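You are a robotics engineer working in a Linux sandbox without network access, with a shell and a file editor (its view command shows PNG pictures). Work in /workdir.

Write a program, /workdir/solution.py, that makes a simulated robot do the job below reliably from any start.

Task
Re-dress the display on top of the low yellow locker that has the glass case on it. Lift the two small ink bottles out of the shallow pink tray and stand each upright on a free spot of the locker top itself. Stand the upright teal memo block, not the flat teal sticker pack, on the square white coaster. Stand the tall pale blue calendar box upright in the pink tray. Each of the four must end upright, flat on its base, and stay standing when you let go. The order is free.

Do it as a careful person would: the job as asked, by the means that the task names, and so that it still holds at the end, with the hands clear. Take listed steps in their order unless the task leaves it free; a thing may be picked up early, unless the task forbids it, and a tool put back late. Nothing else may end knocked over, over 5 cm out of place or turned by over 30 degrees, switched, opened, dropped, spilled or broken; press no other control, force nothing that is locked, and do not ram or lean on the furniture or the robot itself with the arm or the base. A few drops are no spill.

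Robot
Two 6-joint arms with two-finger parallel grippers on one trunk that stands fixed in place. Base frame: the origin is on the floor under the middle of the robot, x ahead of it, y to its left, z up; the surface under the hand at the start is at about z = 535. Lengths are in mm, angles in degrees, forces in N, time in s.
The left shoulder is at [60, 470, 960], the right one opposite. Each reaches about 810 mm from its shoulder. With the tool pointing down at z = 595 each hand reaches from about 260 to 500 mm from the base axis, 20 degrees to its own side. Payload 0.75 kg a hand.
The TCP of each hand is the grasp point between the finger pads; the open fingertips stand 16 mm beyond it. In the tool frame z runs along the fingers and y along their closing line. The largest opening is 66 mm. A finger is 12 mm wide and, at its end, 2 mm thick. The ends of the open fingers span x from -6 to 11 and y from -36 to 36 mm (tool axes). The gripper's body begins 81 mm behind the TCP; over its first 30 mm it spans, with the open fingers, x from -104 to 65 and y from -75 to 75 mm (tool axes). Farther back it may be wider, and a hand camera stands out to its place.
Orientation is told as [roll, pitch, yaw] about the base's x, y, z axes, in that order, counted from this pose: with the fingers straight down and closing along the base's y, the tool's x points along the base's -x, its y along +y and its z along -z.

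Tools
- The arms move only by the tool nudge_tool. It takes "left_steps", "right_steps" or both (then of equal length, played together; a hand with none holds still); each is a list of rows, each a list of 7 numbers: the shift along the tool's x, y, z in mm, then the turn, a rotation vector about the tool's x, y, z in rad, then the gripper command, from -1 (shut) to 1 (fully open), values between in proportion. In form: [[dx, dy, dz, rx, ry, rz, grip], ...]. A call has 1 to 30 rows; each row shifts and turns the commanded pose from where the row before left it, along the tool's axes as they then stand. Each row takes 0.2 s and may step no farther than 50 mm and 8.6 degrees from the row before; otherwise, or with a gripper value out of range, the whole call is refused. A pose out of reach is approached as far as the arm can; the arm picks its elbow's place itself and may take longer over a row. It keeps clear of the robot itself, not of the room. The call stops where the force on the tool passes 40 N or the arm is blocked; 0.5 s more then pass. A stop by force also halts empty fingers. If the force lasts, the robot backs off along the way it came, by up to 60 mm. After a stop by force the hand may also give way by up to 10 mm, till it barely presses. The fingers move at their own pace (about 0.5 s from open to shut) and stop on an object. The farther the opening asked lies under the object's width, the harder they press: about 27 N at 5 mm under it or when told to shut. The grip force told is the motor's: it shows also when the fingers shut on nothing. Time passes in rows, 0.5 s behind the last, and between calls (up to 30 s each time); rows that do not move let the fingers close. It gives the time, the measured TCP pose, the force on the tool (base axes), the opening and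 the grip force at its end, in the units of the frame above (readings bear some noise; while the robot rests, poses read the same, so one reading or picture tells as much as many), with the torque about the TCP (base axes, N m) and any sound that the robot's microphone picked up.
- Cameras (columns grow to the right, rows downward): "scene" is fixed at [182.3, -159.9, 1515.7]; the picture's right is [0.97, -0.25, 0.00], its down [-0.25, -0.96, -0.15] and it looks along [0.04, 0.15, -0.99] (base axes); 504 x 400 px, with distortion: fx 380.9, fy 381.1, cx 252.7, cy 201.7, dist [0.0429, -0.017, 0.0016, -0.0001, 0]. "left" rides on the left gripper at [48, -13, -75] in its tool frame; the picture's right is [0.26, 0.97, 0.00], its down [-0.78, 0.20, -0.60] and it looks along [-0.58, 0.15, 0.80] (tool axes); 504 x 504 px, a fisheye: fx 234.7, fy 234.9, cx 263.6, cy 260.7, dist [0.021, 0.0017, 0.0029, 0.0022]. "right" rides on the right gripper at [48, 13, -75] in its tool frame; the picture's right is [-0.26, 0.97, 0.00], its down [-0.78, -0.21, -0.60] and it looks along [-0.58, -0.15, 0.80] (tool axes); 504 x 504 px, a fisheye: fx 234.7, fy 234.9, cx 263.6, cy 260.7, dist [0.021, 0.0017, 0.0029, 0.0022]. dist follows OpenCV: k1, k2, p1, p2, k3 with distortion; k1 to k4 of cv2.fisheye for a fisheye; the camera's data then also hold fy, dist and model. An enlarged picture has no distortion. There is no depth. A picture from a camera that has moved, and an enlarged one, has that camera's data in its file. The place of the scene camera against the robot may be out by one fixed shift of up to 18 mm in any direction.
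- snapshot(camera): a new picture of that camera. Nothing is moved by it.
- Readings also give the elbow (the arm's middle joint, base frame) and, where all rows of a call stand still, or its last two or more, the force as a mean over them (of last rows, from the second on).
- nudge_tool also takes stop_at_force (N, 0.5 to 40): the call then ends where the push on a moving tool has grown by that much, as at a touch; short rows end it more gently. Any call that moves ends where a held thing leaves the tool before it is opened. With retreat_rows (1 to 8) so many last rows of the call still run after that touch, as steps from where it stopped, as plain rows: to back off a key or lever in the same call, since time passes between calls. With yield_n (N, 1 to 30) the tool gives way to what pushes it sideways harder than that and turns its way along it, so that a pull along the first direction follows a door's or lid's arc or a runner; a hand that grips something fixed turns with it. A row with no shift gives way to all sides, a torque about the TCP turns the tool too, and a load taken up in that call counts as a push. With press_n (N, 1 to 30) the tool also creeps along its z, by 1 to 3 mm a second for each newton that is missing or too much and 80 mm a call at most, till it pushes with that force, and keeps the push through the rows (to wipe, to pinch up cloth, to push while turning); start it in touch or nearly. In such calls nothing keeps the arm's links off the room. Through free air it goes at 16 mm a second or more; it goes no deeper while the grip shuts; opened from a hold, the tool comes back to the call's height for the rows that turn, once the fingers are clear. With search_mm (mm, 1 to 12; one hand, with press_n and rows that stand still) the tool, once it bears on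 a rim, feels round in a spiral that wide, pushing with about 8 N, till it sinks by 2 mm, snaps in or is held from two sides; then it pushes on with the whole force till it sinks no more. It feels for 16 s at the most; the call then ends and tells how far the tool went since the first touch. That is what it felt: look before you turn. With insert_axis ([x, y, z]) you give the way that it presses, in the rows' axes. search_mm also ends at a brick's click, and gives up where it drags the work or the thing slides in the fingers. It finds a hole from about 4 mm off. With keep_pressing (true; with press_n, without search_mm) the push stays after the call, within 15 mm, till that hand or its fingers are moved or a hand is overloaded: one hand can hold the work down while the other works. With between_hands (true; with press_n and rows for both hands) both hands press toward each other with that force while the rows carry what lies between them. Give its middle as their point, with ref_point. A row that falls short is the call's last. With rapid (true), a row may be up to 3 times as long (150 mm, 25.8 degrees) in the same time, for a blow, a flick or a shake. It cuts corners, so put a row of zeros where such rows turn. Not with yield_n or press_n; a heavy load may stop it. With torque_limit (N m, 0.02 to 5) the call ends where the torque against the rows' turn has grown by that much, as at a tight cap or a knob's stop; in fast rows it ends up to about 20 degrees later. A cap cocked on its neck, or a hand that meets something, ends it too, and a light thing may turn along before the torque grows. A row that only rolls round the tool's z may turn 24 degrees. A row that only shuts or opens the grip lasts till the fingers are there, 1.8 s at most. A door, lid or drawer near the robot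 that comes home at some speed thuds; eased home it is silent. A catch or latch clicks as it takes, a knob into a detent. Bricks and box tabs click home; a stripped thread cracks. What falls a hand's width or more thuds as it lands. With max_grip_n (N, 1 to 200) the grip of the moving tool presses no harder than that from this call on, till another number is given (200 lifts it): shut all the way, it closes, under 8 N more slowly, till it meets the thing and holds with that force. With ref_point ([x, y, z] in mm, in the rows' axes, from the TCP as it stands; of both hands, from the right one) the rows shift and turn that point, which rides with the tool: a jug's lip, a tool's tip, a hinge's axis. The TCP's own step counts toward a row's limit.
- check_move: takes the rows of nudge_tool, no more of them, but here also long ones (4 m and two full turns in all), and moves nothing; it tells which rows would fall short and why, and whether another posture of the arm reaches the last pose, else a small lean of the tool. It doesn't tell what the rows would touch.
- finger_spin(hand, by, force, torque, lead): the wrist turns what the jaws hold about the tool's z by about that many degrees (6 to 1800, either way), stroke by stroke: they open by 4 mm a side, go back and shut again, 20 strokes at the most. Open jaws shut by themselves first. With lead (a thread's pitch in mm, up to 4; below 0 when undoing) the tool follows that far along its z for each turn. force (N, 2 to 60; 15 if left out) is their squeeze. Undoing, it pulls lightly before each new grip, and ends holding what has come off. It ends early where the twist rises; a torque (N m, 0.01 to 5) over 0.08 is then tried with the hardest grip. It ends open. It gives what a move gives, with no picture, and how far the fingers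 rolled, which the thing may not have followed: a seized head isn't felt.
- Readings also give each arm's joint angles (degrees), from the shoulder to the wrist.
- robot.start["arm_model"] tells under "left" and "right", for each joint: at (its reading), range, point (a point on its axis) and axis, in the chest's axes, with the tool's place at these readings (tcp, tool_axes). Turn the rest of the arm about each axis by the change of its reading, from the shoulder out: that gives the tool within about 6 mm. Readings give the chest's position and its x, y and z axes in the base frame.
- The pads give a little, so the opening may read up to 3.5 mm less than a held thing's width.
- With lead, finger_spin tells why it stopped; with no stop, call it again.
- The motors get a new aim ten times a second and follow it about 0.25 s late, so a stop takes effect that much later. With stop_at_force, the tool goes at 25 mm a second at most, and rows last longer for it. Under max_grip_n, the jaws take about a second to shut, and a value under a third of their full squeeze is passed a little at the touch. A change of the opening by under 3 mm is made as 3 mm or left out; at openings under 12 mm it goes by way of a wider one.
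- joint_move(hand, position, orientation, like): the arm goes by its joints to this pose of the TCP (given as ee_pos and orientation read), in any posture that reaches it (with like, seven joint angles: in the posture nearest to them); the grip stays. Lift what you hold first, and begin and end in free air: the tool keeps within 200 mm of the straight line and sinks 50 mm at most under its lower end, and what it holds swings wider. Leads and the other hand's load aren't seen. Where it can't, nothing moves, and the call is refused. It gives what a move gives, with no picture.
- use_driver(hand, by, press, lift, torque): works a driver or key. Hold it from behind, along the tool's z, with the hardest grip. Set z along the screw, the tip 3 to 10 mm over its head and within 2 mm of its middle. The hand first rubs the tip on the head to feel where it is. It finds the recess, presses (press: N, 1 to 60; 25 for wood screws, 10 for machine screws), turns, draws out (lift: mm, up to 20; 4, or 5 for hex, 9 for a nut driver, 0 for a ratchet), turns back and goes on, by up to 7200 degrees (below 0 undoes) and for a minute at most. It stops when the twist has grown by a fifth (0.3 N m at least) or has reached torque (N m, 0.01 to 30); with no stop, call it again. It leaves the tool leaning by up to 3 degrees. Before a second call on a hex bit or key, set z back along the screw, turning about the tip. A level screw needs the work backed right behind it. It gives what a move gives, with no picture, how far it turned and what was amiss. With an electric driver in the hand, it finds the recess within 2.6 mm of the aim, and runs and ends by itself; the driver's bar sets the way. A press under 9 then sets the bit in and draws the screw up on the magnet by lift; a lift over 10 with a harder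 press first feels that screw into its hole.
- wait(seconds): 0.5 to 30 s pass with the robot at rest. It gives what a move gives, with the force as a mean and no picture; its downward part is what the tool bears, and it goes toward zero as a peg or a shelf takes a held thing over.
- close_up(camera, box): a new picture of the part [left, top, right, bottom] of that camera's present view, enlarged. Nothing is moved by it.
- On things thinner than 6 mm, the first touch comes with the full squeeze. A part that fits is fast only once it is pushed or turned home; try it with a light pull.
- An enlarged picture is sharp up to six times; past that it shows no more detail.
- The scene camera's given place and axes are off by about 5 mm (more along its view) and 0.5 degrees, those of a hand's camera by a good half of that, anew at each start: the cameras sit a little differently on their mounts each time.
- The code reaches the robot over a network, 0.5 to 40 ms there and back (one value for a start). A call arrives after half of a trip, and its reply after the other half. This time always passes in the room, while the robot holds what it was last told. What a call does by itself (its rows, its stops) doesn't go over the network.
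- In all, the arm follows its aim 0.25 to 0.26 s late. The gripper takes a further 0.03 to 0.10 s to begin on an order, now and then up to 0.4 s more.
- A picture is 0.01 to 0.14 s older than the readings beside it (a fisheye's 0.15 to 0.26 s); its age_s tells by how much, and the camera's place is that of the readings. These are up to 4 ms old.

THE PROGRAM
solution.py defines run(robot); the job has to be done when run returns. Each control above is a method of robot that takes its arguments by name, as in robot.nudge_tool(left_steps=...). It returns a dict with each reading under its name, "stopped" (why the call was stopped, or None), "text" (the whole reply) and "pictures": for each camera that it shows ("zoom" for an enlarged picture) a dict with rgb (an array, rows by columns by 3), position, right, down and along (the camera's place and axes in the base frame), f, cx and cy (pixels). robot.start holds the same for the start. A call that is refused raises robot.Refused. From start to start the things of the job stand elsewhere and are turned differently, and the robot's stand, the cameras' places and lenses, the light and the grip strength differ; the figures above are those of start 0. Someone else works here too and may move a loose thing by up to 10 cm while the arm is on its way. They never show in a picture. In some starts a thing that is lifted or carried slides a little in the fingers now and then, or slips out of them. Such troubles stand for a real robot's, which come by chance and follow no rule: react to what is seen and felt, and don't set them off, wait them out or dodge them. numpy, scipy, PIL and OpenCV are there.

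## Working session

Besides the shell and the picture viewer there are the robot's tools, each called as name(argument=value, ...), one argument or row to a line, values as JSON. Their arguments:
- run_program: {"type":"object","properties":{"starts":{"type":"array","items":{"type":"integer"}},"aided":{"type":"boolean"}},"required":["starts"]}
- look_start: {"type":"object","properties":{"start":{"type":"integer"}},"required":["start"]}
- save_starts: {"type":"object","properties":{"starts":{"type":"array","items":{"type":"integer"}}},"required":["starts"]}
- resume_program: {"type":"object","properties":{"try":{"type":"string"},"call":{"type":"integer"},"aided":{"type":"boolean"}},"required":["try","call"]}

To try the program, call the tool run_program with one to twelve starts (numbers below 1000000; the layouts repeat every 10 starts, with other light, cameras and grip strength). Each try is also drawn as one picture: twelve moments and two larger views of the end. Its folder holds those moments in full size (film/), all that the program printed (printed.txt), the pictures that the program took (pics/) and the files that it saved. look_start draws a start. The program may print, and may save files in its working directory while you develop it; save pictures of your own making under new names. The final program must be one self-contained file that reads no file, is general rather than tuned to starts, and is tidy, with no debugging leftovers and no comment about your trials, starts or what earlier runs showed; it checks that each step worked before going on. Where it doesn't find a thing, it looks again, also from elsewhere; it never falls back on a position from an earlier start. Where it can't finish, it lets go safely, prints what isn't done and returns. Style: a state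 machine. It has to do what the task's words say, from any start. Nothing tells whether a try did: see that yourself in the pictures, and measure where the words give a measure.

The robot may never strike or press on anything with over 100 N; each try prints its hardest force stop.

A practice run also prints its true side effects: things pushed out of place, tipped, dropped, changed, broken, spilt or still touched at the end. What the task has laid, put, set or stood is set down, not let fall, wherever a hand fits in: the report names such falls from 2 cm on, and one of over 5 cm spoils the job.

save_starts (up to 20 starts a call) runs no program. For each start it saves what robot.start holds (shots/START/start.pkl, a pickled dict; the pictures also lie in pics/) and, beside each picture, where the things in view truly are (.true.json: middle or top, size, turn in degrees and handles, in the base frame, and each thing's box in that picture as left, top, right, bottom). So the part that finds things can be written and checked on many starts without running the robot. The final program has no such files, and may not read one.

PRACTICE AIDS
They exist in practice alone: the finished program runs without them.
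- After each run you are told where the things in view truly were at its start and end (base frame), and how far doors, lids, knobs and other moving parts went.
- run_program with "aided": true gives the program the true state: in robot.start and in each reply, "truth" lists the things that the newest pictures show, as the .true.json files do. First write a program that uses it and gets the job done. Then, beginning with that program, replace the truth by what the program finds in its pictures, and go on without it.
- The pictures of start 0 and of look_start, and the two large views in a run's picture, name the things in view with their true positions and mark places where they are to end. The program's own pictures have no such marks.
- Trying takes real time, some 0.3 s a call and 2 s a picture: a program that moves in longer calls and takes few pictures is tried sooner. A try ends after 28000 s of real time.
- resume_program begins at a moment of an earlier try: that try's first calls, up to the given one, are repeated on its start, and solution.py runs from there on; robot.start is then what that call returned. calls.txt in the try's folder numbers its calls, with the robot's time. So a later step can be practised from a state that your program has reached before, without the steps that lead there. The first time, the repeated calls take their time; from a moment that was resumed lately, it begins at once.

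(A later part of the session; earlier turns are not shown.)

```bash
cd /workdir && cat src/d_arm.py && cat dev/tail.py dev/build.sh dev/env.py dev/ed.py
```

```text
# ---------------------------------------------------------------------- arms

def finger(side):
    profile = ((16, -6, 6, 2.5), (-40, -12, 30, 17), (-58, -15, 33, 19), (-85, -15, 22, 20))
    return Solid(np.array([(x, side * y, z) for z, *span, thick in profile
                           for x in span for y in (0, thick)], float))


FINGERS = {side: finger(side) for side in (-1, 1)}
UPPER_ARM, FOREARM, WRIST = 305.9, 300.0, 200.0
LINK = Solid(block((-40, 330), 100, 120), pitch=400)
OPEN = 66.0
# Joints: waist, rise of the upper arm, bend of the elbow, then roll, pitch and roll of the wrist.
LOWEST = np.array([-150, 9.7, 15, -120, 12, -171]) * DEG
HIGHEST = np.array([150, 150, 150, 120, 120, 171]) * DEG
EASY = np.array([10, 5, 15, 30, 15, 20]) * DEG  # a comfortable distance from those limits
SAG = np.array([0, 0.42, 0.1, 0, 0, 0]) * DEG  # a joint trails its command by SAG +- FRICTION
FRICTION = np.array([0.12, 1.05, 0.28, 0.06, 0.1, 0.05]) * DEG
BEAM = Solid(block((-200, 177), 2000, (-182, -97)), pitch=2000)  # it carries the arms; from the chest
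# Balls (x, y, z, radius) on forearm and hand that have to stay off that beam.
FOREARM_BALLS = np.array([(x, 0, 0, 26) for x in (150, 200, 250, 300)], float)
HAND_BALLS = np.array([(0, 0, -160, 28), (0, 0, -120, 28), (-78, 0, -112, 24), (50, 0, -77, 8),
                       (0, 50, -95, 15), (0, -50, -95, 15)], float)


class Trouble(Exception):
    """A step did not work."""


class Camera:
    """A camera on a carrier whose pose is read with a small error."""

    def __init__(self, name, read, picture):
        self.name, self.read = name, read
        self.mount = inverse(read) @ lens_pose(picture)
        self.error = np.zeros(6)
        self.last_look = read

    @property
    def pose(self):
        return nudged(self.read, self.error)


class Arm(Camera):
    """One arm. All poses that go in or out are true ones; the reading's error is allowed for."""

    def __init__(self, robot, name):
        self.robot, self.name = robot, name
        self.side = 1 if name == "left" else -1
        self.take(robot.start)
        super().__init__(name, self.read, robot.start["pictures"][name])
        self.chest = frame(robot.start["chest position"])
        self.shoulder = self.chest[:3, 3] + (60, 470 * self.side, 0)
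        self.grip = 1.0
        self.slack = np.zeros(6)  # where in its friction band each joint is, -1 to 1
        self.load = None
        self.body = [Solid(block((-24, 28), 150, (-112, -81))),
                     Solid(block(80, 80, (-240, -100)), pitch=20),
                     Solid(block((-104, -30), 46, (-145, -81))),
                     Solid(block((38, 65), sorted((0, -28 * self.side)), (-92, -62)))]

    def take(self, reply):
        self.read = frame(reply[f"{self.name}_ee_pos"])
        turn = Rotation.from_euler("xyz", reply[f"{self.name}_orientation"], degrees=True)
        self.read[:3, :3] = turn.as_matrix() @ TOOL_DOWN[:3, :3]
        self.opening = reply[f"{self.name}_gripper_width"]

    def parts(self, opening=None):
        """The hand's solids with their poses in the tool frame."""
        half = (self.opening if opening is None else opening) / 2
        return ([(solid, frame((0, side * half, 0))) for side, solid in FINGERS.items()]
                + [(solid, np.eye(4)) for solid in self.body])

    def links(self, joints):
        """Frames of upper arm, forearm and tool for these joint angles."""
        waist, rise, bend, roll, pitch, twist = np.moveaxis(joints, -1, 0)
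        upper = frame(self.shoulder, vec(0, 0, waist)) @ frame(turn=vec(0, -rise, 0))
        fore = upper @ frame((UPPER_ARM, 0, 0), vec(0, bend, 0))
        tool = (fore @ frame((FOREARM, 0, 0), vec(roll, 0, 0)) @ frame(turn=vec(0, pitch, 0))
                @ frame(turn=vec(twist, 0, 0)) @ frame((WRIST, 0, 0), (0, 90 * DEG, 0)))
        return upper, fore, tool

    def joints(self, poses):
        """The joint angles that the motors read at these poses."""
        poses = nudged(poses, -self.error)
        x, y, z = np.moveaxis(poses[..., :3, 3] - WRIST * poses[..., :3, 2] - self.shoulder, -1, 0)
        stretch = (x * x + y * y + z * z - UPPER_ARM ** 2 - FOREARM ** 2) / (2 * UPPER_ARM * FOREARM)
        waist, bend = np.arctan2(y, x), np.arccos(np.clip(stretch, -1, 1))
        rise = np.arctan2(z, np.hypot(x, y)) + np.arctan2(FOREARM * np.sin(bend),
                                                          UPPER_ARM + FOREARM * np.cos(bend))
        fore = frame(turn=vec(0, 0, waist)) @ frame(turn=vec(0, bend - rise, 0))
        m = inverse(fore) @ poses @ frame(turn=(0, -90 * DEG, 0))
        return np.stack([waist, rise, bend, np.arctan2(m[..., 1, 0], -m[..., 2, 0]),
                         np.arccos(np.clip(m[..., 0, 0], -1, 1)),
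                         np.arctan2(m[..., 0, 1], m[..., 0, 2])], -1)

    def strain(self, poses):
        """A cost for poses near the joints' limits or the robot's body; BARRED or more beyond."""
        joints = self.joints(poses)
        margin = np.minimum(joints - LOWEST, HIGHEST - joints)
        cost = (6 * ramp(margin, EASY, 0) ** 2 + BARRED * (margin < 0) * (1 - margin)).sum(-1)
        gap = np.min([(BEAM.distance(self.chest, placed(link, balls[:, :3])) - balls[:, 3]).min(-1)
                      for link, balls in zip(self.links(joints)[1:], (FOREARM_BALLS, HAND_BALLS))], 0)
        return cost + closeness(gap - 4, 25)

    def follow(self, poses, **options):
        """Go through the poses, one a row, leading each joint by what friction holds it back."""
        joints = self.joints(np.array([self.pose, *poses]))
        if np.abs(np.diff(joints, axis=0)).max() > 90 * DEG:
            raise Trouble("the wrist cannot turn that way")
        slack = [self.slack]
        for change in np.diff(joints, axis=0):
            slack.append(np.clip(slack[-1] + change / (0.06 * DEG), -1, 1))
        commands = self.links(joints + SAG + FRICTION * np.array(slack))[2]
        rows = []
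        for step in difference(np.eye(4), inverse(commands[:-1]) @ commands[1:]):
            count = int(max(np.linalg.norm(step[:3]) / 48, np.linalg.norm(step[3:]) / 0.145)) + 1
            rows += [np.r_[turned(frame(turn=-step[3:] * k / count), step[:3]), step[3:]] / count
                     for k in range(count)]
        self.slack = slack[-1]
        self.play(rows + [np.zeros(6)] * 2, **options)
        if offset(self.pose, poses[-1]) > 35:
            raise Trouble(f"the {self.name} arm fell short of its goal")

    def line(self, start, end, speed):
        """Poses in a straight line, at most speed mm or 7 degrees apart, with a soft start and end."""
        spin = self.spin(start, end)
        step = 10 * difference(*between(start, end, spin, np.array([0, 0.1])))
        length = max(np.linalg.norm(step[:3]) / speed, np.linalg.norm(step[3:]) / (7 * DEG))
        shares = np.linspace(0, 1, int(1.6 * length) + 3)[1:]
        return between(start, end, spin, shares - 0.095 * np.sin(2 * np.pi * shares))

    def move(self, *goals, speed=35.0, **options):
        corners = [self.pose, *goals]
        self.follow(np.concatenate([self.line(a, b, speed) for a, b in zip(corners, corners[1:])]), **options)

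    def reach(self, goal, speed=12.0):
        """Move, and make up for what the soft joints fell short."""
        for _ in range(4):
            if offset(self.pose, goal) < 1.2:
                break
            self.move(goal, speed=speed)

    def spin(self, start, end):
        """The turn about the vertical from start to end, the way round that the wrist allows."""
        a, b = self.joints(np.array([start, end]))
        expected = (b - a) @ (1, 0, 0, -1, 0, -1)
        m = end[:3, :3] @ start[:3, :3].T
        angle = np.arctan2(m[1, 0] - m[0, 1], m[0, 0] + m[1, 1])
        return expected + (angle - expected + np.pi) % (2 * np.pi) - np.pi

    def set_grip(self, opening, **options):
        self.grip = 2 * opening / OPEN - 1
        self.play([np.zeros(6)] * 4, **options)

    def play(self, rows, **options):
        for first in range(0, len(rows), 30):
            steps = [[*map(float, row), self.grip] for row in rows[first:first + 30]]
            reply = self.robot.nudge_tool(**{f"{self.name}_steps": steps}, **options)
            self.take(reply)
            if reply["stopped"]:
                self.slack = np.zeros(6)
                raise Trouble(f"the {self.name} arm stopped: {reply['stopped']}")


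# ======================= development logging =======================
import pickle as _pk, time as _tm, traceback as _tb
_LOG = []; _TXT = []
def _say(*a): _TXT.append(' '.join(str(x) for x in a))
np.set_printoptions(precision=1, suppress=True, linewidth=200)
_D = np.array([1, 1, 1, 1 / DEG, 1 / DEG, 1 / DEG])
class _Rec:
    def __init__(s, robot): s._r = robot; s.start = robot.start; s.Refused = robot.Refused
    def __getattr__(s, name):
        def call(**k):
            r = getattr(s._r, name)(**k); d = {a: b for a, b in r.items() if a != 'text'}
            _LOG.append((name, k, d)); return r
        return call
def _wrap(cls, name, after):
    f = getattr(cls, name)
    def g(self, *a, **k):
        t = _tm.process_time(); r = f(self, *a, **k); after(self, r, _tm.process_time() - t, *a, **k); return r
    g.__name__ = name; setattr(cls, name, g)
def _look(w, r, dt, cam, view, *a, **k):
    _say('#%d look' % len(_LOG), cam.name[0], '%.1fs' % dt, cam.error * _D, ' '.join('%s %d/%d' % (t.name[:3], t.sighting * 100, t.visible * 100) for t in w.known if t.visible > .1),
         *['hold %s' % (difference(np.eye(4), a.load.hold) * _D) for a in w.arms if a.load])
    _LOG[-1][2]['args'] = (bool(len(a[0])), a[1].name if a[1] else None)
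    _LOG[-1][2]['belief'] = dict(view=view.pose, things={t.name: (t.pose, t.sighting) for t in w.known})
def _follow(a, r, dt, poses, **k):
    d = _LOG[-1][2]
    _say('#%d  move' % len(_LOG), a.name[0], len(poses), poses[-1][:3, 3], 'err', difference(poses[-1], a.pose) * _D, 'F', np.array(d[a.name + '_ft_force']), 'w', a.opening)
def _pick(p, r, dt, thing, base):
    _say('pick', thing.name, '%.1fs cost %.1f' % (dt, r[0]), *([r[1].name, 'at', thing.pose[:3, 3], 'tool z', r[2][:3, 2].round(2).tolist(), 'q', r[1].joints(r[2]) / DEG] if r[0] < BARRED else []))
_wrap(World, 'digest', _look); _wrap(Arm, 'follow', _follow); _wrap(Planner, 'pick', _pick)
_wrap(World, 'put', lambda w, r, dt, t, p: _say('  put', t.name, p[:3, 3], 'yaw %.0f up %.2f' % (np.arctan2(p[1, 0], p[0, 0]) / DEG, p[2, 2]), ''))
_wrap(Planner, 'route', lambda p, r, dt, arm, goal, *a: _say('  route %.1fs cost %.0f' % (dt, r[0]), *[c[:3, 3].round() for c in r[1] or ()]))
def _state(name):
    f = getattr(Job, name)
    def g(self): _say('==', name); return f(self)
    g.__name__ = name; setattr(Job, name, g)
for _n in STATES: _state(_n)
_print = print
def print(*a): _say('!!', *a); _print(*a)
def run(robot):
    job = Job(_Rec(robot))
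    try: job.run()
    except Exception: _say(_tb.format_exc()); _print(_tb.format_exc())
    for t in job.world.known: _say('end', t.name, t.pose[:3, 3], '%.0f' % (np.arctan2(t.pose[1, 0], t.pose[0, 0]) / DEG))
    open('log.txt', 'w').write('\n'.join(_TXT) + '\n')
    _pk.dump(dict(start=dict(robot.start), log=_LOG, chart=(job.world.chart.seen, job.world.chart.bare)), open('log.pkl', 'wb'))
#!/bin/bash
cd /workdir; cat src/[a-z]_*.py > solution.py
if [ "$1" != final ]; then
python3 - <<'PY' >> solution.py
import re
s=open('/workdir/src/g_job.py').read(); s=s[s.index('# --- states'):]
print('STATES =',[n for n in re.findall(r'    def (\w+)\(self\):',s)])
PY
cat dev/tail.py >> solution.py; fi
python3 -c "import solution" && wc -l solution.py
import sys,time; sys.path.insert(0,'/workdir/dev')
from lib import *
exec(''.join(open(f).read() for f in sorted(glob.glob('/workdir/src/[a-z]_*.py'))))
np.set_printoptions(precision=1,suppress=True,linewidth=200)
LAY=json.load(open('/workdir/dev/layouts.json'))
NAMES={'nib drying tray':'tray','coaster':'coaster','memo block':'memo block','boxed desk calendar':'calendar box','ink bottle':'bottle'}
def yawof(T): return np.degrees(np.arctan2(T[1,0],T[0,0]))
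def errs(w,L):
    out={}
    for t in w.things.values():
        c=[x for x in L if NAMES.get(x['name'],'?') in t.name and 'glass' not in t.name]
        if not c: continue
        if not t.known: out[t.name]=None; continue
        x=min(c,key=lambda x:np.linalg.norm(np.array(x['centre'][:2])-t.pose[:2,3])); per=np.degrees(t.period)
        out[t.name]=np.r_[t.pose[:2,3]-x['centre'][:2],(yawof(t.pose)-x['yaw']+per/2)%per-per/2]
    return out
def drawn(w,view,k=1.5,screens=False,gamma=1):
    im=cv2.resize((255*(view.rgb[:,:,::-1]/255)**gamma).astype(np.uint8),None,fx=k,fy=k,interpolation=cv2.INTER_CUBIC)
    items=[(s,t.pose,(0,0,255) if t.sighting>=.5 else (255,0,255)) for t in w.known for s in t.shown]
    if screens: items+=[(s,p,(0,255,0)) for s,p,g in view.screens]
    for s,T,col in items:
        P,o,rim=s.outline(T,view.eye)
        if s.colour=='yellow': rim[:]=True
        u,v=view.project(P[rim])
        for a,b in zip(u,v):
            if abs(a)<1e4 and abs(b)<1e4: cv2.circle(im,(int((a+.5)*k),int((b+.5)*k)),1,col,-1)
    return im
def sheet(ims,cols,path='/workdir/view/o.png'):
    h=max(i.shape[0] for i in ims);w=max(i.shape[1] for i in ims);rows=-(-len(ims)//cols)
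    o=np.zeros((rows*h,cols*w,3),np.uint8)
    for n,i in enumerate(ims): o[n//cols*h:n//cols*h+i.shape[0],n%cols*w:n%cols*w+i.shape[1]]=i
    cv2.imwrite(path,o)
class Fake:
    def __init__(s,start): s.start=start
def replay(run,upto):
    """World as believed after call `upto` of a logged run"""
    run=glob.glob(f'/workdir/runs/{run}')[0]; D=pickle.load(open(run+'/log.pkl','rb')); w=World(Fake(D['start'])); cams={c.name:c for c in [w.scene,*w.arms]}
    for name,k,r in D['log'][:upto]:
        if name!='snapshot':
            for a in w.arms: a.take(r)
            continue
        b=r['belief']; cam=cams[k['camera']]; v=View(r['pictures'][k['camera']]); known=w.known
        cam.error=difference(cam.read,b['view']@inverse(cam.mount))
        for t in w.things.values():
            t.known=t.name in b['things']
            if t.known: t.pose=b['things'][t.name][0]
            if t.known and t not in known and not t.furniture: w.chart.forget(t)
        w.aim(cam,v)
        if w.things['locker'].known: w.chart.add(v,w.known,w.inland(Chart.cells))
    return w
def sub(f,a,b):
    s=open('/workdir/src/'+f).read(); assert s.count(a)==1,(f,s.count(a),a); open('/workdir/src/'+f,'w').write(s.replace(a,b))
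def span(f,a,z,b):
    """replace from a up to (not including) z"""
    s=open('/workdir/src/'+f).read(); i=s.index(a); j=s.index(z,i+1) if z else len(s); open('/workdir/src/'+f,'w').write(s[:i]+b+s[j:])
```

```bash
cd /workdir && cat src/e_world.py
```

```text
# --------------------------------------------------------------------- world

class Chart:
    """Where the locker top is bare, and where something other than the known things stands."""

    pitch = 4.0
    cells = vec(*np.meshgrid(np.arange(150, 720, pitch), np.arange(-700, 700, pitch), indexing="ij"), TOP)
    clutter_height = 105.0
    least = 60  # cells; a smaller patch is shade or noise

    def __init__(self):
        self.seen, self.bare = np.zeros((2,) + self.cells.shape[:2])
        self.faced = np.zeros(self.seen.shape, bool)  # in some picture, even if behind a known thing
        self.to_clutter = self.to_doubt = self.to_unknown = np.zeros_like(self.seen)

    def add(self, view, things, inland):
        screens = [(solid, thing.pose, 9) for thing in things
                   for solid in (thing.shown[1:] if thing.furniture else thing.solids)]
        steep = unit(view.eye - self.cells)[..., 2] > 0.6
        seen = (inland > 15) & (view.pixel(self.cells)[..., 0] < 3.5) & steep
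        seen[seen] = view.sees(self.cells[seen])
        self.faced |= seen
        seen[seen] = view.sees(self.cells[seen], screens)
        light = np.log(view.sample(cv2.GaussianBlur(view.rgb[..., 1], (0, 0), 0.7), self.cells) + 12)
        lines = seen & (cv2.morphologyEx(light, cv2.MORPH_BLACKHAT, np.ones((9, 9))) > 0.17)
        covered = seen & (view.sample(view.colours["yellow"], self.cells) < 0.3)
        for patch in patches(covered | lines, 5):  # glass shows only by its frame and its contents
            if (patch & covered).sum() > self.least:
                covered = covered | hull(patch)
        self.seen += seen
        self.bare += seen & ~covered
        clutter = np.zeros_like(seen)
        for patch in patches(self.bare < 0.5 * self.seen, 3):
            clutter |= patch & (patch.sum() > self.least)
        self.to_clutter, self.to_doubt, self.to_unknown = (
            self.pitch * cv2.distanceTransform(free.astype(np.uint8), cv2.DIST_L2, 3).clip(0, 250)
            for free in (~clutter, ~clutter & (self.seen > 0), self.faced | (inland <= 30)))

    def forget(self, thing):
        """What was taken for clutter round here may have been this thing."""
        near = np.linalg.norm(self.cells - thing.pose[:3, 3], axis=-1) < 150
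        near &= self.bare < 0.5 * self.seen
        self.seen[near] = self.bare[near] = self.faced[near] = 0

    def read(self, table, points):
        index = np.rint((points[..., :2] - self.cells[0, 0, :2]) / self.pitch).astype(int)
        return table[tuple(np.moveaxis(np.clip(index, 0, np.array(table.shape) - 1), -1, 0))]

    def crowding(self, points):
        """A cost for bringing sets of points near the clutter or down where no camera has looked."""
        clutter, unknown = (
            np.maximum(self.read(table, points), points[..., 2] - TOP - self.clutter_height).min(-1)
            for table in (self.to_clutter, self.to_unknown))
        return closeness(clutter - 4, 35) + 6 * ramp(unknown, 20, 0)


SURE = 0.65  # a thing is confirmed when this share of its visible outline matches


class World:
    """Where the things stand and how far each camera is off, with one joint covariance."""

    def __init__(self, robot):
        self.robot = robot
        self.arms = [Arm(robot, name) for name in HANDS]
        picture = robot.start["pictures"]["scene"]
        self.scene = Camera("scene", lens_pose(picture), picture)
        self.things = {thing.name: thing for thing in make_things()}
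        self.chart = Chart()
        members = [*self.things.values(), self.scene, *self.arms]
        self.slots = {member: slice(6 * i, 6 * i + 6) for i, member in enumerate(members)}
        self.spread = np.eye(6 * len(members))
        self.doubt(self.scene, 10, 0.6, afresh=True)
        for arm in self.arms:
            self.doubt(arm, 8, (2.5, 2.5, 5), afresh=True)

    @property
    def known(self):
        return [thing for thing in self.things.values() if thing.known]

    def holder(self, thing):
        return next((arm for arm in self.arms if arm.load is thing), None)

    def doubt(self, member, shift, degrees, afresh=False):
        """Add to the uncertainty of a pose."""
        slot = self.slots[member]
        if afresh:
            self.spread[slot] = self.spread[:, slot] = 0
        sigma = np.r_[np.ones(3) * shift, np.ones(3) * degrees * DEG]
        self.spread[slot, slot] += np.diag(sigma ** 2)

    def put(self, thing, pose):
        """Start over with this pose for the thing."""
        thing.pose, thing.known = pose, True
        if self.holder(thing):
            thing.hold = inverse(self.holder(thing).pose) @ pose
            self.doubt(thing, (2, 3, 2), 1 if thing.small else 3, afresh=True)
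        elif thing.furniture:
            self.doubt(thing, (15, 15, 0.5), (0.1, 0.1, 1), afresh=True)
        elif thing.name.endswith("glass"):
            self.doubt(thing, (15, 15, 2), (1, 2, 15), afresh=True)
        elif thing.handled and not thing.small:
            self.doubt(thing, (15, 15, 2), (2, 2, 15), afresh=True)
        else:
            self.doubt(thing, (15, 15, 0.5), (0.3, 0.3, 15), afresh=True)

    def attach(self, arm, thing):
        """The fingers have closed on the thing, which centres it and squares it more or less."""
        arm.load = thing
        hold = inverse(arm.pose) @ thing.pose
        across = np.argmax(np.abs(hold[1, :3]))
        if across < 2 and np.argmin(np.abs(np.subtract(thing.size[:2], arm.opening + 1))) != across:
            hold, across = hold @ flat(0, 0, 0, np.pi / 2), 1 - across
        axis = hold[:3, across] * np.sign(hold[1, across])
        skew = np.cross(axis, (0, 1, 0))
        hold[:3, 3] -= axis * (axis @ placed(hold, thing.solids[0].centre[None])[0])
        self.put(thing, arm.pose @ frame(turn=skew / 2) @ hold)
        self.doubt(thing, 0, np.abs(skew) / 2 / DEG)
        thing.sure_hold = thing.hold

    def detach(self, arm):
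        """The fingers have let go; the thing is taken to stand where it was held."""
        self.refresh()
        thing, arm.load = arm.load, None
        if thing:
            self.put(thing, flat(*thing.pose[:2, 3], self.floor(thing.pose[None, :3, 3])[0], heading(thing.pose)))

    def refresh(self):
        """Let held things ride with their hands."""
        for arm in self.arms:
            if arm.load:
                arm.load.pose = arm.pose @ arm.load.hold

    def shift(self, step):
        for member, slot in self.slots.items():
            if isinstance(member, Camera):
                member.error = member.error + step[slot]
            elif self.holder(member):
                member.hold = frame(step[slot][:3], step[slot][3:]) @ member.hold
            elif member.known:
                member.pose = nudged(member.pose, step[slot])
        self.refresh()

    def floor(self, points):
        """The height of what a thing would stand on at these points."""
        height = np.full(points.shape[:-1], TOP)
        for base in (self.things["tray"], self.things["coaster"]):
            if base.known:
                probe = vec(points[..., 0], points[..., 1], TOP + 2)
                height[base.solids[0].distance(base.pose, probe) < 0] = TOP + 4
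        return height

    def inland(self, points):
        """How far these points lie from the long edges of the locker top."""
        locker = self.things["locker"]
        return LOCKER_DEPTH / 2 - np.abs(placed(inverse(locker.pose), points)[..., 0])

    # --- looking

    def look(self, camera, wanted=(), doubted=None):
        """Take a picture and bring everything up to date; wanted things are sought everywhere."""
        view = View(self.robot.snapshot(camera=camera.name)["pictures"][camera.name])
        known = self.known
        self.digest(camera, view, wanted, doubted)
        for thing in self.known:
            if thing not in known and not thing.furniture:
                self.chart.forget(thing)
        if self.things["locker"].known:
            self.chart.add(view, self.known, self.inland(Chart.cells))

    def digest(self, camera, view, wanted=(), doubted=None):
        self.refresh()
        if camera in self.arms:
            camera.read[:3, 3] += view.eye - (camera.read @ camera.mount)[:3, 3]
            way = difference(camera.last_look, camera.read) * (1, 1, 1, 200, 200, 25)
            way = min(np.linalg.norm(way), 200)
            self.doubt(camera, 0.4 + 0.04 * way, 0.15 + 0.015 * way)
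            camera.last_look = camera.read
        for thing in self.known:
            if self.holder(thing):  # between the flat pads it mainly slides and pitches
                self.doubt(thing, (1, 0.2, 1), np.array([1, 2, 1]) * (0.15 if thing.small else 0.7))
            else:
                self.doubt(thing, (0.3, 0.3, 0), (0, 0, 0.3))
        spread, total = self.fit(camera, view)
        for thing in self.things.values():
            if not thing.known:
                sought = (thing in wanted or thing is doubted) and (thing.furniture or self.things["locker"].known)
            elif thing is doubted or self.holder(thing) is camera:
                sought = not thing.beyond_doubt
            else:
                sought = thing.evidence < -0.06 and not thing.furniture
            for pose in self.search(view, thing) if sought else ():
                spread, total = self.retry(camera, view, thing, pose, total) or (spread, total)
                if thing.known and thing.beyond_doubt:
                    break
            if self.holder(thing) is camera and thing.beyond_doubt:
                thing.sure_hold = thing.hold
        self.spread = spread

    def retry(self, camera, view, thing, pose, total):
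        """Fit the picture again with the thing at this pose; undo that unless it then matches better."""
        needed = max(0.02, thing.evidence * thing.known) + 0.08 + 0.1 * (pose[2, 2] < 0.5)
        newcomer = None if self.holder(thing) or (thing.known and pose is thing.pose) else thing
        before = [dict(vars(member)) for member in self.slots], self.spread.copy()
        self.shift(-total)
        self.put(thing, pose)
        result = self.fit(camera, view, newcomer)
        if thing.sighting >= 0.2 if thing.furniture else thing.sighting >= SURE and thing.evidence >= needed:
            return result
        for member, state in zip(self.slots, before[0]):
            vars(member).update(state)
        self.spread = before[1]
        self.aim(camera, view)
        return None

    def aim(self, camera, view):
        """Put the picture where its camera is believed to be, and note what the robot hides."""
        view.pose = camera.pose @ camera.mount
        view.screens = []
        for arm in self.arms:
            grow = 3 if arm is camera else 14
            view.screens += [(solid, arm.pose @ pose, grow) for solid, pose in arm.parts()
                             if solid.distance(arm.pose @ pose, view.eye[None]) > grow + 1]
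            view.screens += [(LINK, pose, grow) for pose in arm.links(arm.joints(arm.pose))[:2]]

    def blends(self, view, solid, points, outward, strict):
        """Where the solid's colour goes on beyond its outline and what is behind may account for that.

        That is any known thing and, unless strict, whatever is not the bare top."""
        margin = 3 * outward * view.pixel(points)
        colour = view.colours[solid.colour]
        blends = np.minimum(view.sample(colour, points + margin), view.sample(colour, points - margin)) > 0.5
        if blends.any():
            rays = (points + margin - view.eye)[blends]
            behind = view.eye + rays * (TOP + 1 - view.eye[2]) / np.minimum(rays[:, 2:], -1)
            plain = view.sees(behind, [(other, thing.pose, 0) for thing in self.known for other in thing.solids
                                       if other is not solid and thing.name != "tray" and not thing.furniture])
            if not strict:
                plain &= (self.inland(behind) > 5) & (self.chart.read(self.chart.to_clutter, behind) > 40)
            blends[blends] = ~plain
        return blends

    def clear_outline(self, view, thing, solid, strict):
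        """The points of the solid's outline that can show, their outward directions, and its full length."""
        points, outward, rim = solid.outline(thing.pose, view.eye)
        whole = rim.sum()
        screens = [(other, owner.pose, 0.5 if owner is thing else 1.5)
                   for owner in self.known for other in owner.shown if other is not solid]
        rim[rim] = view.sees(points[rim] + (0, 0, 2.5), screens)
        if rim.any() and not thing.furniture:
            rim[rim] = ~self.blends(view, solid, points[rim], outward[rim], strict)
        return points[rim], outward[rim], whole

    def measure(self, camera, view, reach, newcomer):
        """Rows of the linear system: how far each visible bit of outline is off, in pixels."""
        self.aim(camera, view)
        rows, gaps, noise = [np.zeros((0, len(self.spread)))], [[]], [[]]
        for thing in self.known:
            whole = shown = matched = 0
            for solid in thing.shown if self.holder(thing) in (None, camera) else ():
                points, outward, length = self.clear_outline(view, thing, solid, thing is newcomer)
                whole += length
                if not len(points):
                    continue
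                gap, found = view.edges(solid.colour, points, outward, reach)
                pixel = view.pixel(points)
                row = np.zeros((len(points), len(self.spread)))
                by_camera = leverage(camera.pose, points, outward) / pixel
                if self.holder(thing):
                    row[:, self.slots[thing]] = by_camera @ np.kron(np.eye(2), camera.pose[:3, :3])
                else:
                    row[:, self.slots[thing]] = leverage(thing.pose, points, outward) / pixel
                    row[:, self.slots[camera]] = -by_camera
                sigma = np.hypot(0.5, solid.roughness / pixel[:, 0])
                shown += len(points)
                matched += (found & (np.abs(gap) < 2 * sigma + 0.3)).sum()
                rows.append(row[found])
                gaps.append(gap[found])
                noise.append(sigma[found])
            thing.visible, thing.sighting = shown / max(whole, 1), matched / max(shown, 1)
        return np.vstack(rows), np.concatenate(gaps), np.concatenate(noise)

    def fit(self, camera, view, newcomer=None):
        """Move all poses till the outlines match the picture. Gives the covariance and the change."""
        prior = np.linalg.inv(self.spread)
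        total = np.zeros(len(prior))
        for reach in (5, 4, 3, 3) if camera is self.scene else (24, 18, 12, 8, 5, 4, 4):
            rows, gaps, noise = self.measure(camera, view, reach, newcomer)
            step = np.zeros(len(prior))
            for _ in range(4):
                misfit = (gaps - rows @ step) / np.maximum(2 * noise, reach / 2 - 1)
                weighted = rows.T / (2 * noise * (1 + misfit ** 2)) ** 2
                information = prior + weighted @ rows
                step = np.linalg.solve(information, weighted @ gaps - prior @ total)
            self.shift(step)
            total += step
        self.measure(camera, view, 4, newcomer)
        return np.linalg.inv(information), total

    def candidates(self, view, thing, image):
        """Poses in which the thing might be, going by where its colour shows."""
        if thing.furniture:
            x, y = grid(np.arange(340, 560, 5), np.arange(-400, 200, 7))
            return flat(x, y, TOP, 0)
        if self.holder(thing):
            along, down, pitch, roll = grid(np.arange(-24, 25, 4), np.arange(-12, 45, 4),
                                            np.arange(-28, 29, 4), [-10, -5, 0, 5, 10])
            slides = frame(vec(along, 0, down), vec(roll, pitch, 0) * DEG)
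            return self.holder(thing).pose @ slides @ thing.sure_hold
        pitch = 3 if thing.small else 5
        x, y = grid(np.arange(150, 700, pitch), np.arange(-600, 600, pitch))
        spots = vec(x, y, TOP)
        spots = spots[(self.inland(spots) > 10) & (view.pixel(spots)[:, 0] < thing.shown[-1].radius / 7.5)]
        near = self.things["tray"].pose if thing.pose is None and thing.small else thing.pose
        if near is not None:
            spots = spots[np.linalg.norm(spots - near[:3, 3], axis=1) < 200]
        if thing.size:
            spots[:, 2] = self.floor(spots)
        solid, poses = thing.shown[-1], []
        probes = solid.centre + 0.7 * (solid.corners - solid.centre)
        for rest in thing.rests() if thing.handled else [np.eye(4)]:
            period = thing.period if rest[2, 2] > 0.9 else 2 * np.pi
            for yaw in np.arange(0, period - 0.01, 8 * DEG):
                turn = flat(0, 0, 0, yaw) @ rest
                filled = view.sample(image, spots[:, None] + placed(turn, probes)).mean(1)
                best = np.argsort(-filled)[:120]
                poses.append(frame(spots[best[filled[best] > 0.25]]) @ turn)
        return np.concatenate(poses)

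    def search(self, view, thing):
        """Poses worth trying: the one believed, then a few unlike ones that explain the picture better."""
        if thing.known and thing.sighting > 0.2:
            yield thing.pose
        taken = [(solid, other.pose) for other in self.known for solid in other.shown
                 if other is not thing and other.evidence > -0.1 and not other.furniture
                 and not (thing.size and other.name == "tray") and not self.holder(thing)]
        free = view.inside * cv2.erode(1 - view.mask(taken + [screen[:2] for screen in view.screens]), None)
        poses = self.candidates(view, thing, view.colours[thing.shown[-1].colour] * free)
        if not len(poses):
            return
        scores = view.likeness(thing, poses, free) - 0.1 * (poses[:, 2, 2] < 0.5)
        least = 0.06 if thing.furniture else 0.5 if thing.pose is None else 0.3
        if thing.known:
            least = max(least, view.likeness(thing, thing.pose[None], free)[0] + 0.03)
        for _ in range(1 if thing.furniture else 3):
            if scores.max() <= least:
                return
            best = poses[np.argmax(scores)]
            scores[offset(best, poses) < 15] = 0
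            if thing.pose is not None and thing.period > DEG:  # of look-alike turns, the nearest
                turns = best @ flat(0, 0, 0, np.arange(0, 6.2, thing.period))
                best = turns[np.argmin(offset(thing.pose, turns))]
            yield best
```

```bash
cd /workdir && ls runs | tail -15 && cat dev/holds.py dev/rep.py dev/moves.py && python3 dev/holds.py '011*' 2>&1 | head -70
```

```text
010_start6
010_start7
010_start9
011_start10
011_start11
011_start12
011_start13
011_start15
011_start16
011_start17
011_start18
011_start28
011_start3
011_start5
011_start9
"""holds.py RUN [name]: true height of the held thing under the TCP, call by call"""
import sys,glob,pickle,numpy as np
for run in sorted(glob.glob(f'/workdir/runs/{sys.argv[1]}*')):
    D=pickle.load(open(run+'/log.pkl','rb')); cur=None; out=[]
    def flush():
        if out and (len(sys.argv)<3 or sys.argv[2] in cur): print(run[-11:],cur[:9],' '.join(out))
        out.clear()
    for i,(name,k,r) in enumerate(D['log']):
        if name=='snapshot': continue
        h=next((h for h in('left','right') if h+'_steps' in k),None)
        if not h or k[h+'_steps'][-1][6]>0: flush(); continue
        p=np.array(r[h+'_ee_pos']); T=[x for x in r.get('truth',[]) if x['name'] in('ink bottle','memo block','boxed desk calendar')]
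        if not T: continue
        x=min(T,key=lambda x:np.linalg.norm(np.array(x['centre'])-p))
        d=np.linalg.norm(np.array(x['centre'])-p)
        if not out: cur=x['name']; d0=p[2]-x['centre'][2]; t0=r['time']; out.append('#%d F%.0f'%(i+1,r[h+'_grip_force']))
        else: out.append('%.0fs:%d/%d'%(r['time']-t0,p[2]-x['centre'][2]-d0,x['tilt']))
    flush()
"""rep.py RUN: summary of aided runs"""
import sys,glob,pickle,numpy as np,re
np.set_printoptions(precision=0,suppress=True,linewidth=200)
for run in sorted(glob.glob(f'/workdir/runs/{sys.argv[1]}*')):
    D=pickle.load(open(run+'/log.pkl','rb')); txt=open(run+'/log.txt').read(); out=[run.split('/')[-1],'%d calls'%len(D['log'])]
    T=D['log'][-1][2].get('truth')
    if T:
        g=lambda n:[x for x in T if x['name']==n]
        for a,b in (('memo block','coaster'),('boxed desk calendar','nib drying tray')):
            if g(a) and g(b):
                A,B=g(a)[0],g(b)[0]; d=np.subtract(A['centre'],B['centre']); y=np.radians(A['yaw']); c,s=np.cos(y),np.sin(y)
                out.append('%s (%.0f,%.0f) y%.0f z%d t%d'%(a[:3],c*d[0]+s*d[1],c*d[1]-s*d[0],(A['yaw']-B['yaw']+45)%90-45,A['centre'][2],A['tilt']))
        out+=['bot %s t%d'%(np.array(x['centre']),x['tilt']) for x in g('ink bottle')]
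    print(' | '.join(out))
    L=txt.split('\n'); last=''
    for l in L:
        if l.startswith('#'): last=l.split()[0]
        if l.startswith('!!') or 'Error' in l: print('    ',last,l[:170])
    print('     picks:',' '.join(re.sub(r'pick (\w{3}).* cost (\d+)\.\d ?(\w?).*',r'\1\2\3',l) for l in L if l.startswith('pick')))
"""moves.py RUN: things of the job that truly moved while not in the hand"""
import sys,glob,pickle,numpy as np,json
LAY=json.load(open('/workdir/dev/layouts.json'))
N=('ink bottle','memo block','boxed desk calendar','nib drying tray','coaster')
for run in sorted(glob.glob(f'/workdir/runs/{sys.argv[1]}*')):
    D=pickle.load(open(run+'/log.pkl','rb')); s=int(run.split('start')[-1].split('_')[0]); out=[]
    last={n:[x for x in LAY[str(s%10)] if x['name']==n] for n in N}; near={n:False for n in N}
    for i,(name,k,r) in enumerate(D['log']):
        h=next((h for h in('left','right') if h+'_steps' in k),None)
        if not h: continue
        p=np.array(r[h+'_ee_pos']); shut=k[h+'_steps'][-1][6]<0
        for n in N:
            X=[x for x in r.get('truth',[]) if x['name']==n]
            if shut and n in N[:3] and any(np.linalg.norm(np.array(x['centre'])-p)<75 for x in X+last[n]): near[n]=True
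            if len(X)!=len(last[n]): continue
            for x in X:
                y=min(last[n],key=lambda y:np.linalg.norm(np.subtract(x['centre'],y['centre']))); d=np.linalg.norm(np.subtract(x['centre'],y['centre']))
                if d>4 and not near[n]: out.append('%s #%d %s %s -> %s yaw %d %d tilt %d hand %s %s'%(run.split('/')[-1],i+1,n[:8],y['centre'],x['centre'],y['yaw'],x['yaw'],x['tilt'],p.round(),shut))
            last[n]=X; near[n]&=shut
    for l in out[:6]: print(l)
011_start10 ink bottl #21 F22 2s:0/0 3s:0/1 5s:0/0 6s:0/1 10s:0/1 14s:0/0 16s:0/0 20s:46/90 22s:46/90
011_start10 ink bottl #50 F21 2s:1/4 3s:1/5 6s:1/5 9s:0/5 14s:0/5 19s:0/5 23s:0/5 26s:0/4 28s:0/4 29s:0/4 33s:0/4 35s:0/4 38s:0/4 40s:-1/4 42s:0/5 43s:0/4 44s:0/4 47s:-1/8 48s:-1/9 50s:-1/9 51s:-1/9 53s:-1/9 54s:-1/9 56s:-1/9 57s:-1/9 59s:-1/9 61s:-1/8 63s:-2/8 64s:-3/7 66s:-2/7
011_start10 boxed des #107 F21 2s:0/1 3s:0/0 6s:1/1 9s:2/1 11s:1/1 14s:2/1 20s:1/1 23s:2/0 24s:2/0 26s:2/0 28s:1/0 29s:1/0 31s:1/1 33s:1/1 34s:1/1 36s:1/1 38s:1/0 40s:1/0
011_start10 memo bloc #149 F21 2s:29/0 4s:29/0 5s:29/1 6s:29/1 9s:29/1 11s:29/1 12s:28/1 14s:29/1 16s:29/2 18s:104/90 20s:104/90
011_start11 ink bottl #21 F21 2s:0/0 3s:0/0 6s:0/0 9s:0/0 11s:0/0 13s:0/1 16s:0/1 19s:1/1 20s:0/1 22s:0/1 24s:0/1 26s:1/1 28s:0/1 29s:1/1
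011_start11 ink bottl #58 F21 2s:0/0 3s:0/0 5s:0/0 9s:0/0 12s:0/1 15s:1/0 18s:3/1 22s:3/0 25s:3/0 28s:3/1 30s:4/1 32s:4/2 33s:4/2 35s:3/1 36s:3/2 37s:4/2 39s:3/2 40s:4/2 42s:4/2 43s:4/2 45s:3/2 46s:3/2 48s:3/2 49s:3/1 50s:4/2 52s:4/2 54s:3/2 55s:4/1 56s:4/2 58s:3/2 60s:4/2 61s:3/2 63s:4/1
011_start11 boxed des #116 F20 2s:0/0 4s:0/0 5s:0/0 8s:0/1 10s:0/0 12s:0/1 15s:0/1 18s:0/1 20s:0/1 22s:0/1 24s:0/0 26s:0/1 28s:0/1 29s:0/1 30s:0/1 32s:0/1 34s:0/1 35s:0/0
011_start11 memo bloc #163 F21 2s:0/1 4s:0/0 5s:-1/0 7s:0/1 10s:0/1 13s:0/1 15s:0/1 18s:1/1 20s:2/1 22s:2/1 24s:2/1 26s:1/1 27s:1/1 29s:1/1 30s:1/1 32s:1/1 33s:2/1 35s:1/1 37s:2/1
011_start12 ink bottl #21 F33 2s:0/1 3s:0/0 5s:0/0 9s:0/0 12s:0/0 14s:0/0 19s:0/1 21s:0/0 24s:0/0 26s:0/0 27s:0/1 29s:0/1 30s:0/1 31s:0/1 33s:0/1 34s:0/1 36s:0/1 38s:0/1 40s:0/1
011_start12 ink bottl #61 F33 2s:0/0 3s:0/0 5s:0/0 6s:0/0 9s:0/0 11s:0/1 14s:0/1 16s:0/1 18s:0/0 20s:0/0 21s:0/1 23s:0/1 24s:0/1 25s:0/1 27s:0/1 29s:0/1 31s:0/1 32s:0/0
011_start12 boxed des #99 F33 2s:0/0 3s:0/0 5s:0/0 7s:0/0 10s:0/0 12s:0/1 15s:0/0 18s:0/1 20s:0/1 22s:0/0 23s:0/0 25s:0/0 27s:0/1 28s:0/1 30s:0/0 31s:0/1 33s:0/0 35s:0/0 37s:0/0
011_start12 memo bloc #137 F33 2s:0/0 4s:0/0 5s:0/1 6s:0/1 9s:0/0 12s:0/1 14s:0/0 17s:0/1 20s:0/1 22s:0/1 25s:-1/1 26s:0/1 29s:-1/1 30s:0/1 31s:0/1 33s:-1/1 35s:-1/1 37s:0/1
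011_start13 ink bottl #20 F32 2s:0/0 3s:0/0 5s:0/0 6s:0/0 11s:0/0 13s:0/1 16s:-1/1 19s:-1/0 21s:-1/1 24s:-2/1 26s:-1/2 27s:-2/1 29s:-2/2 30s:-1/1 32s:-2/2 33s:-1/1 35s:-2/2 36s:-1/1 38s:-2/2 39s:-1/2 41s:-2/2 43s:-2/2 44s:-1/1
011_start13 ink bottl #68 F32 2s:0/0 3s:0/0 5s:0/0 9s:0/0 12s:0/0 14s:-1/1 17s:-1/0 20s:-2/1 22s:-2/1 26s:-2/1 29s:-3/1 32s:-3/0 34s:-3/1 36s:-2/1 38s:-2/2 39s:-2/1 40s:-3/1 42s:-2/1 44s:-3/2 46s:-2/1
011_start13 boxed des #114 F32 2s:0/0 3s:0/0 6s:0/0 8s:0/1 11s:0/1 13s:1/0 16s:0/0 19s:1/0 20s:1/0 22s:1/1 23s:1/1 24s:1/0 26s:1/0 28s:1/1 29s:1/0 31s:1/0 33s:1/0 34s:1/0
011_start13 memo bloc #153 F32 2s:0/1 4s:0/1 5s:0/0 8s:0/1 10s:0/1 13s:0/2 16s:-1/2 18s:0/2 21s:-1/2 22s:0/2 25s:0/2 26s:0/3 28s:0/3 29s:0/2 31s:0/2 33s:-1/2 34s:0/2
011_start15 ink bottl #12 F27 2s:0/0 3s:0/0 5s:0/0 6s:0/0 10s:0/0 13s:0/1 15s:-1/1 18s:0/1 21s:0/1 23s:0/1 26s:0/1 28s:0/2 29s:0/2 30s:-1/2 32s:0/2 34s:0/3 35s:0/2 37s:0/3 38s:0/3 40s:0/3 42s:0/3 44s:0/3
011_start15 ink bottl #57 F27 2s:0/0 3s:0/0 6s:27/1 10s:28/1
011_start15 ink bottl #86 F27 2s:0/0 3s:0/1 5s:0/0 9s:0/0 14s:0/1 18s:0/1 20s:0/1 22s:0/1 23s:0/1 25s:0/0 26s:0/1 27s:0/1 29s:0/1 30s:0/1 32s:0/1 34s:0/1 35s:0/1 36s:0/1 38s:0/1 40s:0/1
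011_start15 boxed des #129 F28 2s:0/0 4s:0/0 5s:0/0 7s:0/0 9s:0/1 12s:0/1 15s:0/1 16s:0/0 19s:0/0 20s:0/0 22s:0/0 24s:0/0 25s:0/0 27s:0/1 29s:0/0
011_start15 memo bloc #163 F27 2s:0/1 4s:0/1 5s:0/0 6s:0/1 9s:0/1 11s:0/1 14s:0/1 16s:0/0 19s:0/0 22s:0/1 24s:0/1 26s:0/1 27s:0/1 29s:0/1 30s:0/1 32s:0/1 33s:0/1 35s:0/1 37s:0/0
011_start16 ink bottl #28 F27 2s:0/0 3s:0/1 6s:0/0 8s:0/0 11s:0/1 12s:0/1 14s:0/0 16s:0/0 17s:0/1 19s:0/1 20s:-1/0 21s:-1/1 23s:0/1 25s:0/1 27s:0/1 28s:0/0
011_start16 ink bottl #78 F26 2s:0/0 3s:0/0 4s:0/1 6s:0/0 9s:0/0 14s:0/1 16s:0/1 22s:0/1 26s:0/1 31s:-1/0 36s:-1/0 38s:-1/0 39s:0/0 40s:0/0 42s:0/0 47s:-1/0 48s:0/0 49s:0/0 52s:0/0 54s:0/0
011_start16 boxed des #118 F27 2s:0/0 3s:0/0 6s:0/0 9s:0/0 11s:0/0 14s:1/0 17s:1/0 18s:1/0 19s:1/1 21s:1/0 23s:1/0 25s:1/0
011_start16 memo bloc #155 F27 2s:0/0 4s:0/0 5s:0/0 6s:0/1 8s:0/0 11s:0/0 14s:0/1 16s:-1/0 18s:-1/1 21s:-1/1 22s:-1/0 24s:-1/0 26s:-1/0 27s:-1/0 29s:-1/0 30s:-1/0 32s:-1/0 33s:-1/1 35s:-1/1 36s:-1/0 37s:-1/1 38s:-1/0 40s:-1/0 42s:-1/0 43s:-1/0 44s:-1/0 46s:-1/0 48s:-1/0 50s:-1/0
011_start17 ink bottl #29 F33 2s:0/0 3s:0/0 6s:0/0 9s:0/1 11s:0/1 13s:0/1 14s:0/1 16s:0/1 18s:0/1 20s:0/1 22s:0/1
011_start17 ink bottl #60 F33 2s:20/18 3s:20/18 5s:19/18 8s:20/18 10s:20/19 13s:20/15 16s:19/11 21s:19/6 26s:19/2 30s:19/3 33s:18/2 35s:19/5 36s:20/4 37s:20/4 41s:19/5 43s:20/4 47s:19/4 48s:18/2
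011_start17 boxed des #101 F33 2s:0/1 4s:0/1 6s:0/1 9s:0/1 11s:1/1 14s:1/1 16s:2/1 18s:1/1 21s:1/1 22s:1/1 24s:1/1 25s:0/0 26s:0/1 28s:1/0 30s:1/0 32s:1/1 34s:1/0 35s:1/0
011_start17 memo bloc #150 F33 2s:0/1 3s:0/0 5s:0/0 7s:0/0 10s:0/1 12s:0/1 15s:0/0 18s:0/0 20s:0/1 23s:0/1 24s:0/2 27s:0/2 29s:0/2 30s:0/2 32s:1/2 33s:1/2 35s:0/2 37s:0/1
011_start18 ink bottl #14 F33 2s:0/0 3s:0/1 6s:0/0 9s:0/0 11s:0/0 13s:0/1 14s:0/0 16s:0/0 18s:0/1 19s:0/0 21s:0/1 23s:0/1
011_start18 ink bottl #45 F34 2s:0/0 3s:0/0 5s:0/0 7s:0/0 10s:0/0 13s:1/1 18s:0/1 20s:0/1 21s:0/1 22s:0/1 24s:0/0 25s:0/0 27s:0/1 28s:0/1 30s:0/1 31s:0/1 34s:1/1 35s:0/1
011_start18 boxed des #87 F33 2s:0/0 4s:0/1 5s:0/0 9s:0/1 13s:-1/1 16s:-1/0 20s:-1/1 23s:-2/1 27s:-1/2 29s:-1/0 32s:-1/1 34s:-1/0 35s:-1/0 36s:-1/0 38s:-1/1 40s:-1/1 41s:-1/0 42s:-2/0 44s:-1/0 46s:-1/1 47s:-1/0
011_start18 memo bloc #135 F33 2s:0/0 4s:0/1 5s:0/1 6s:0/1 9s:0/1 12s:0/1 15s:-1/0 17s:-1/0 20s:-1/1 23s:-2/0 25s:-2/1 28s:-2/1 29s:-2/1 32s:-2/2 33s:-2/2 34s:-2/1 36s:-1/1 37s:-2/1 39s:-2/2 40s:-2/1 42s:-2/1 43s:-2/1 44s:-2/1 46s:-2/1 48s:-2/1 50s:-2/1 51s:-2/0
011_start28 ink bottl #22 F29 2s:0/0 3s:0/0 4s:0/0 7s:0/1 10s:0/1 13s:0/0 14s:0/0 16s:0/1 17s:0/1 19s:0/1 20s:0/0 22s:0/0 24s:0/1 26s:0/0
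011_start28 ink bottl #58 F29 2s:0/0 3s:0/0 4s:2/4 6s:2/4 8s:2/3 11s:2/3 14s:2/3 16s:3/3 18s:3/4 20s:3/4 22s:3/4 24s:2/4 26s:3/4
011_start28 boxed des #93 F30 2s:0/1 3s:0/0 5s:0/0 6s:0/0 10s:0/0 14s:-1/0 17s:-1/0 20s:-2/1 24s:-2/1 27s:-1/2 31s:-1/1 34s:-1/1 35s:-1/0 36s:-2/1 38s:-1/1 40s:-1/1 42s:-1/1 44s:-1/0
/011_start3 ink bottl #17 F33 2s:0/0 3s:0/0 5s:0/0 8s:0/0 12s:-1/0 14s:-1/1 17s:-1/1 19s:0/1 22s:-1/1 24s:-1/1 26s:-1/1 28s:-1/1 30s:-1/1 31s:-1/1 32s:-1/1 35s:-1/1 36s:-1/1 38s:-1/1 40s:-2/0
/011_start3 ink bottl #58 F33 2s:0/0 6s:0/0 9s:0/0 12s:0/1 14s:0/1 17s:-1/0 20s:-1/0 22s:-2/0 28s:-2/0 32s:-2/0 34s:-3/0 36s:-3/1 38s:-2/1 39s:-2/1 41s:-2/1 43s:-2/1 44s:-2/1
/011_start3 boxed des #102 F33 2s:0/0 3s:0/0 6s:0/1 8s:0/0 11s:0/0 13s:1/0 15s:1/0 17s:1/1 19s:1/0 20s:1/0 22s:1/1 23s:1/1 25s:1/0 27s:1/0
/011_start3 memo bloc #141 F33 2s:0/1 4s:-1/1 5s:0/1 8s:0/0 10s:0/1 13s:-1/1 16s:0/1 18s:-1/1 21s:-1/1 22s:0/1 24s:-1/1 26s:-1/1 27s:-1/1 28s:-1/1 30s:-1/1 31s:-1/1 33s:-1/1 34s:-1/1 36s:-1/1 37s:-1/1 39s:-1/2 40s:-1/1 41s:-1/1 45s:-1/1 47s:-1/1
/011_start5 ink bottl #14 F25 2s:0/1 3s:0/0 5s:0/1 6s:0/0 10s:0/1 12s:0/1 15s:5/2 18s:5/2 21s:5/3 23s:5/3 27s:5/3 28s:4/3 30s:5/4 32s:5/4 33s:5/4 34s:5/4 36s:5/4 37s:5/4 38s:5/4 40s:5/4 41s:5/4 43s:5/3 44s:5/4 46s:5/4 48s:5/4 50s:5/4
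/011_start5 ink bottl #65 F25 2s:0/0 3s:0/0 7s:0/0 10s:4/3 15s:4/3 18s:4/4 21s:4/4 26s:5/3 29s:4/3 32s:5/3 43s:5/3 46s:5/3 49s:5/4 53s:5/3 56s:4/3 59s:4/3 62s:4/3 66s:3/3 69s:4/3 73s:4/3 75s:4/3 78s:4/3 80s:4/3 82s:3/4 83s:4/4 84s:4/3 86s:4/3 87s:4/3 89s:4/3 90s:4/3 92s:4/3 93s:4/3 95s:4/4 97s:4/4
/011_start5 boxed des #140 F25 2s:0/0 5s:0/1 7s:0/2 10s:0/2 13s:0/4 16s:0/5 19s:0/0 20s:0/1 21s:0/1 23s:0/1 25s:0/0 27s:0/1 28s:0/1 30s:0/0
/011_start5 memo bloc #180 F25 2s:0/1 3s:0/0 6s:0/1 8s:0/1 11s:0/0 14s:0/0 16s:0/0 19s:0/1 21s:0/0 22s:0/0 24s:0/1 25s:0/1 27s:0/1 28s:0/1 30s:0/1 32s:0/1 34s:0/0
/011_start9 ink bottl #18 F22 2s:0/0 3s:0/1 6s:-1/0 9s:-2/1 11s:-3/0 14s:-4/0 16s:-3/0 18s:-4/1 20s:-4/1 21s:-3/1 23s:-4/1 24s:-3/1 25s:-4/1 27s:-3/1 28s:-4/1 30s:-3/1 32s:-4/1 34s:-3/1 35s:-4/1
/011_start9 ink bottl #65 F23 2s:0/1 3s:0/0 8s:0/0 14s:0/0 17s:-1/0 20s:-2/1 24s:-1/4 27s:-1/3 30s:-2/3 32s:0/7 35s:0/7 37s:0/9 39s:0/8 40s:-1/8 42s:-1/4 43s:-2/1 45s:-2/0 46s:-2/0 48s:-2/0 49s:-1/1 50s:-2/0 52s:-2/0 54s:-3/0
/011_start9 boxed des #120 F22 2s:0/1 4s:0/0 6s:0/0 9s:0/1 11s:-1/1 14s:-1/1 16s:-2/1 18s:-2/1 20s:-2/1 22s:-1/1 23s:-2/1 25s:-2/1 26s:-1/1 28s:-1/1 30s:-2/1
/011_start9 memo bloc #178 F22 2s:0/0 3s:0/1 6s:0/1 8s:0/1 11s:1/3 13s:1/3 16s:1/3 18s:1/3 20s:2/3 22s:2/1 24s:2/1 25s:2/1 27s:1/1 28s:2/1 30s:2/0 31s:2/1 32s:1/1 34s:2/1 35s:2/1 36s:2/1 38s:2/1 40s:2/1 41s:2/0 43s:2/1 45s:2/1 46s:2/1 48s:2/1
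```

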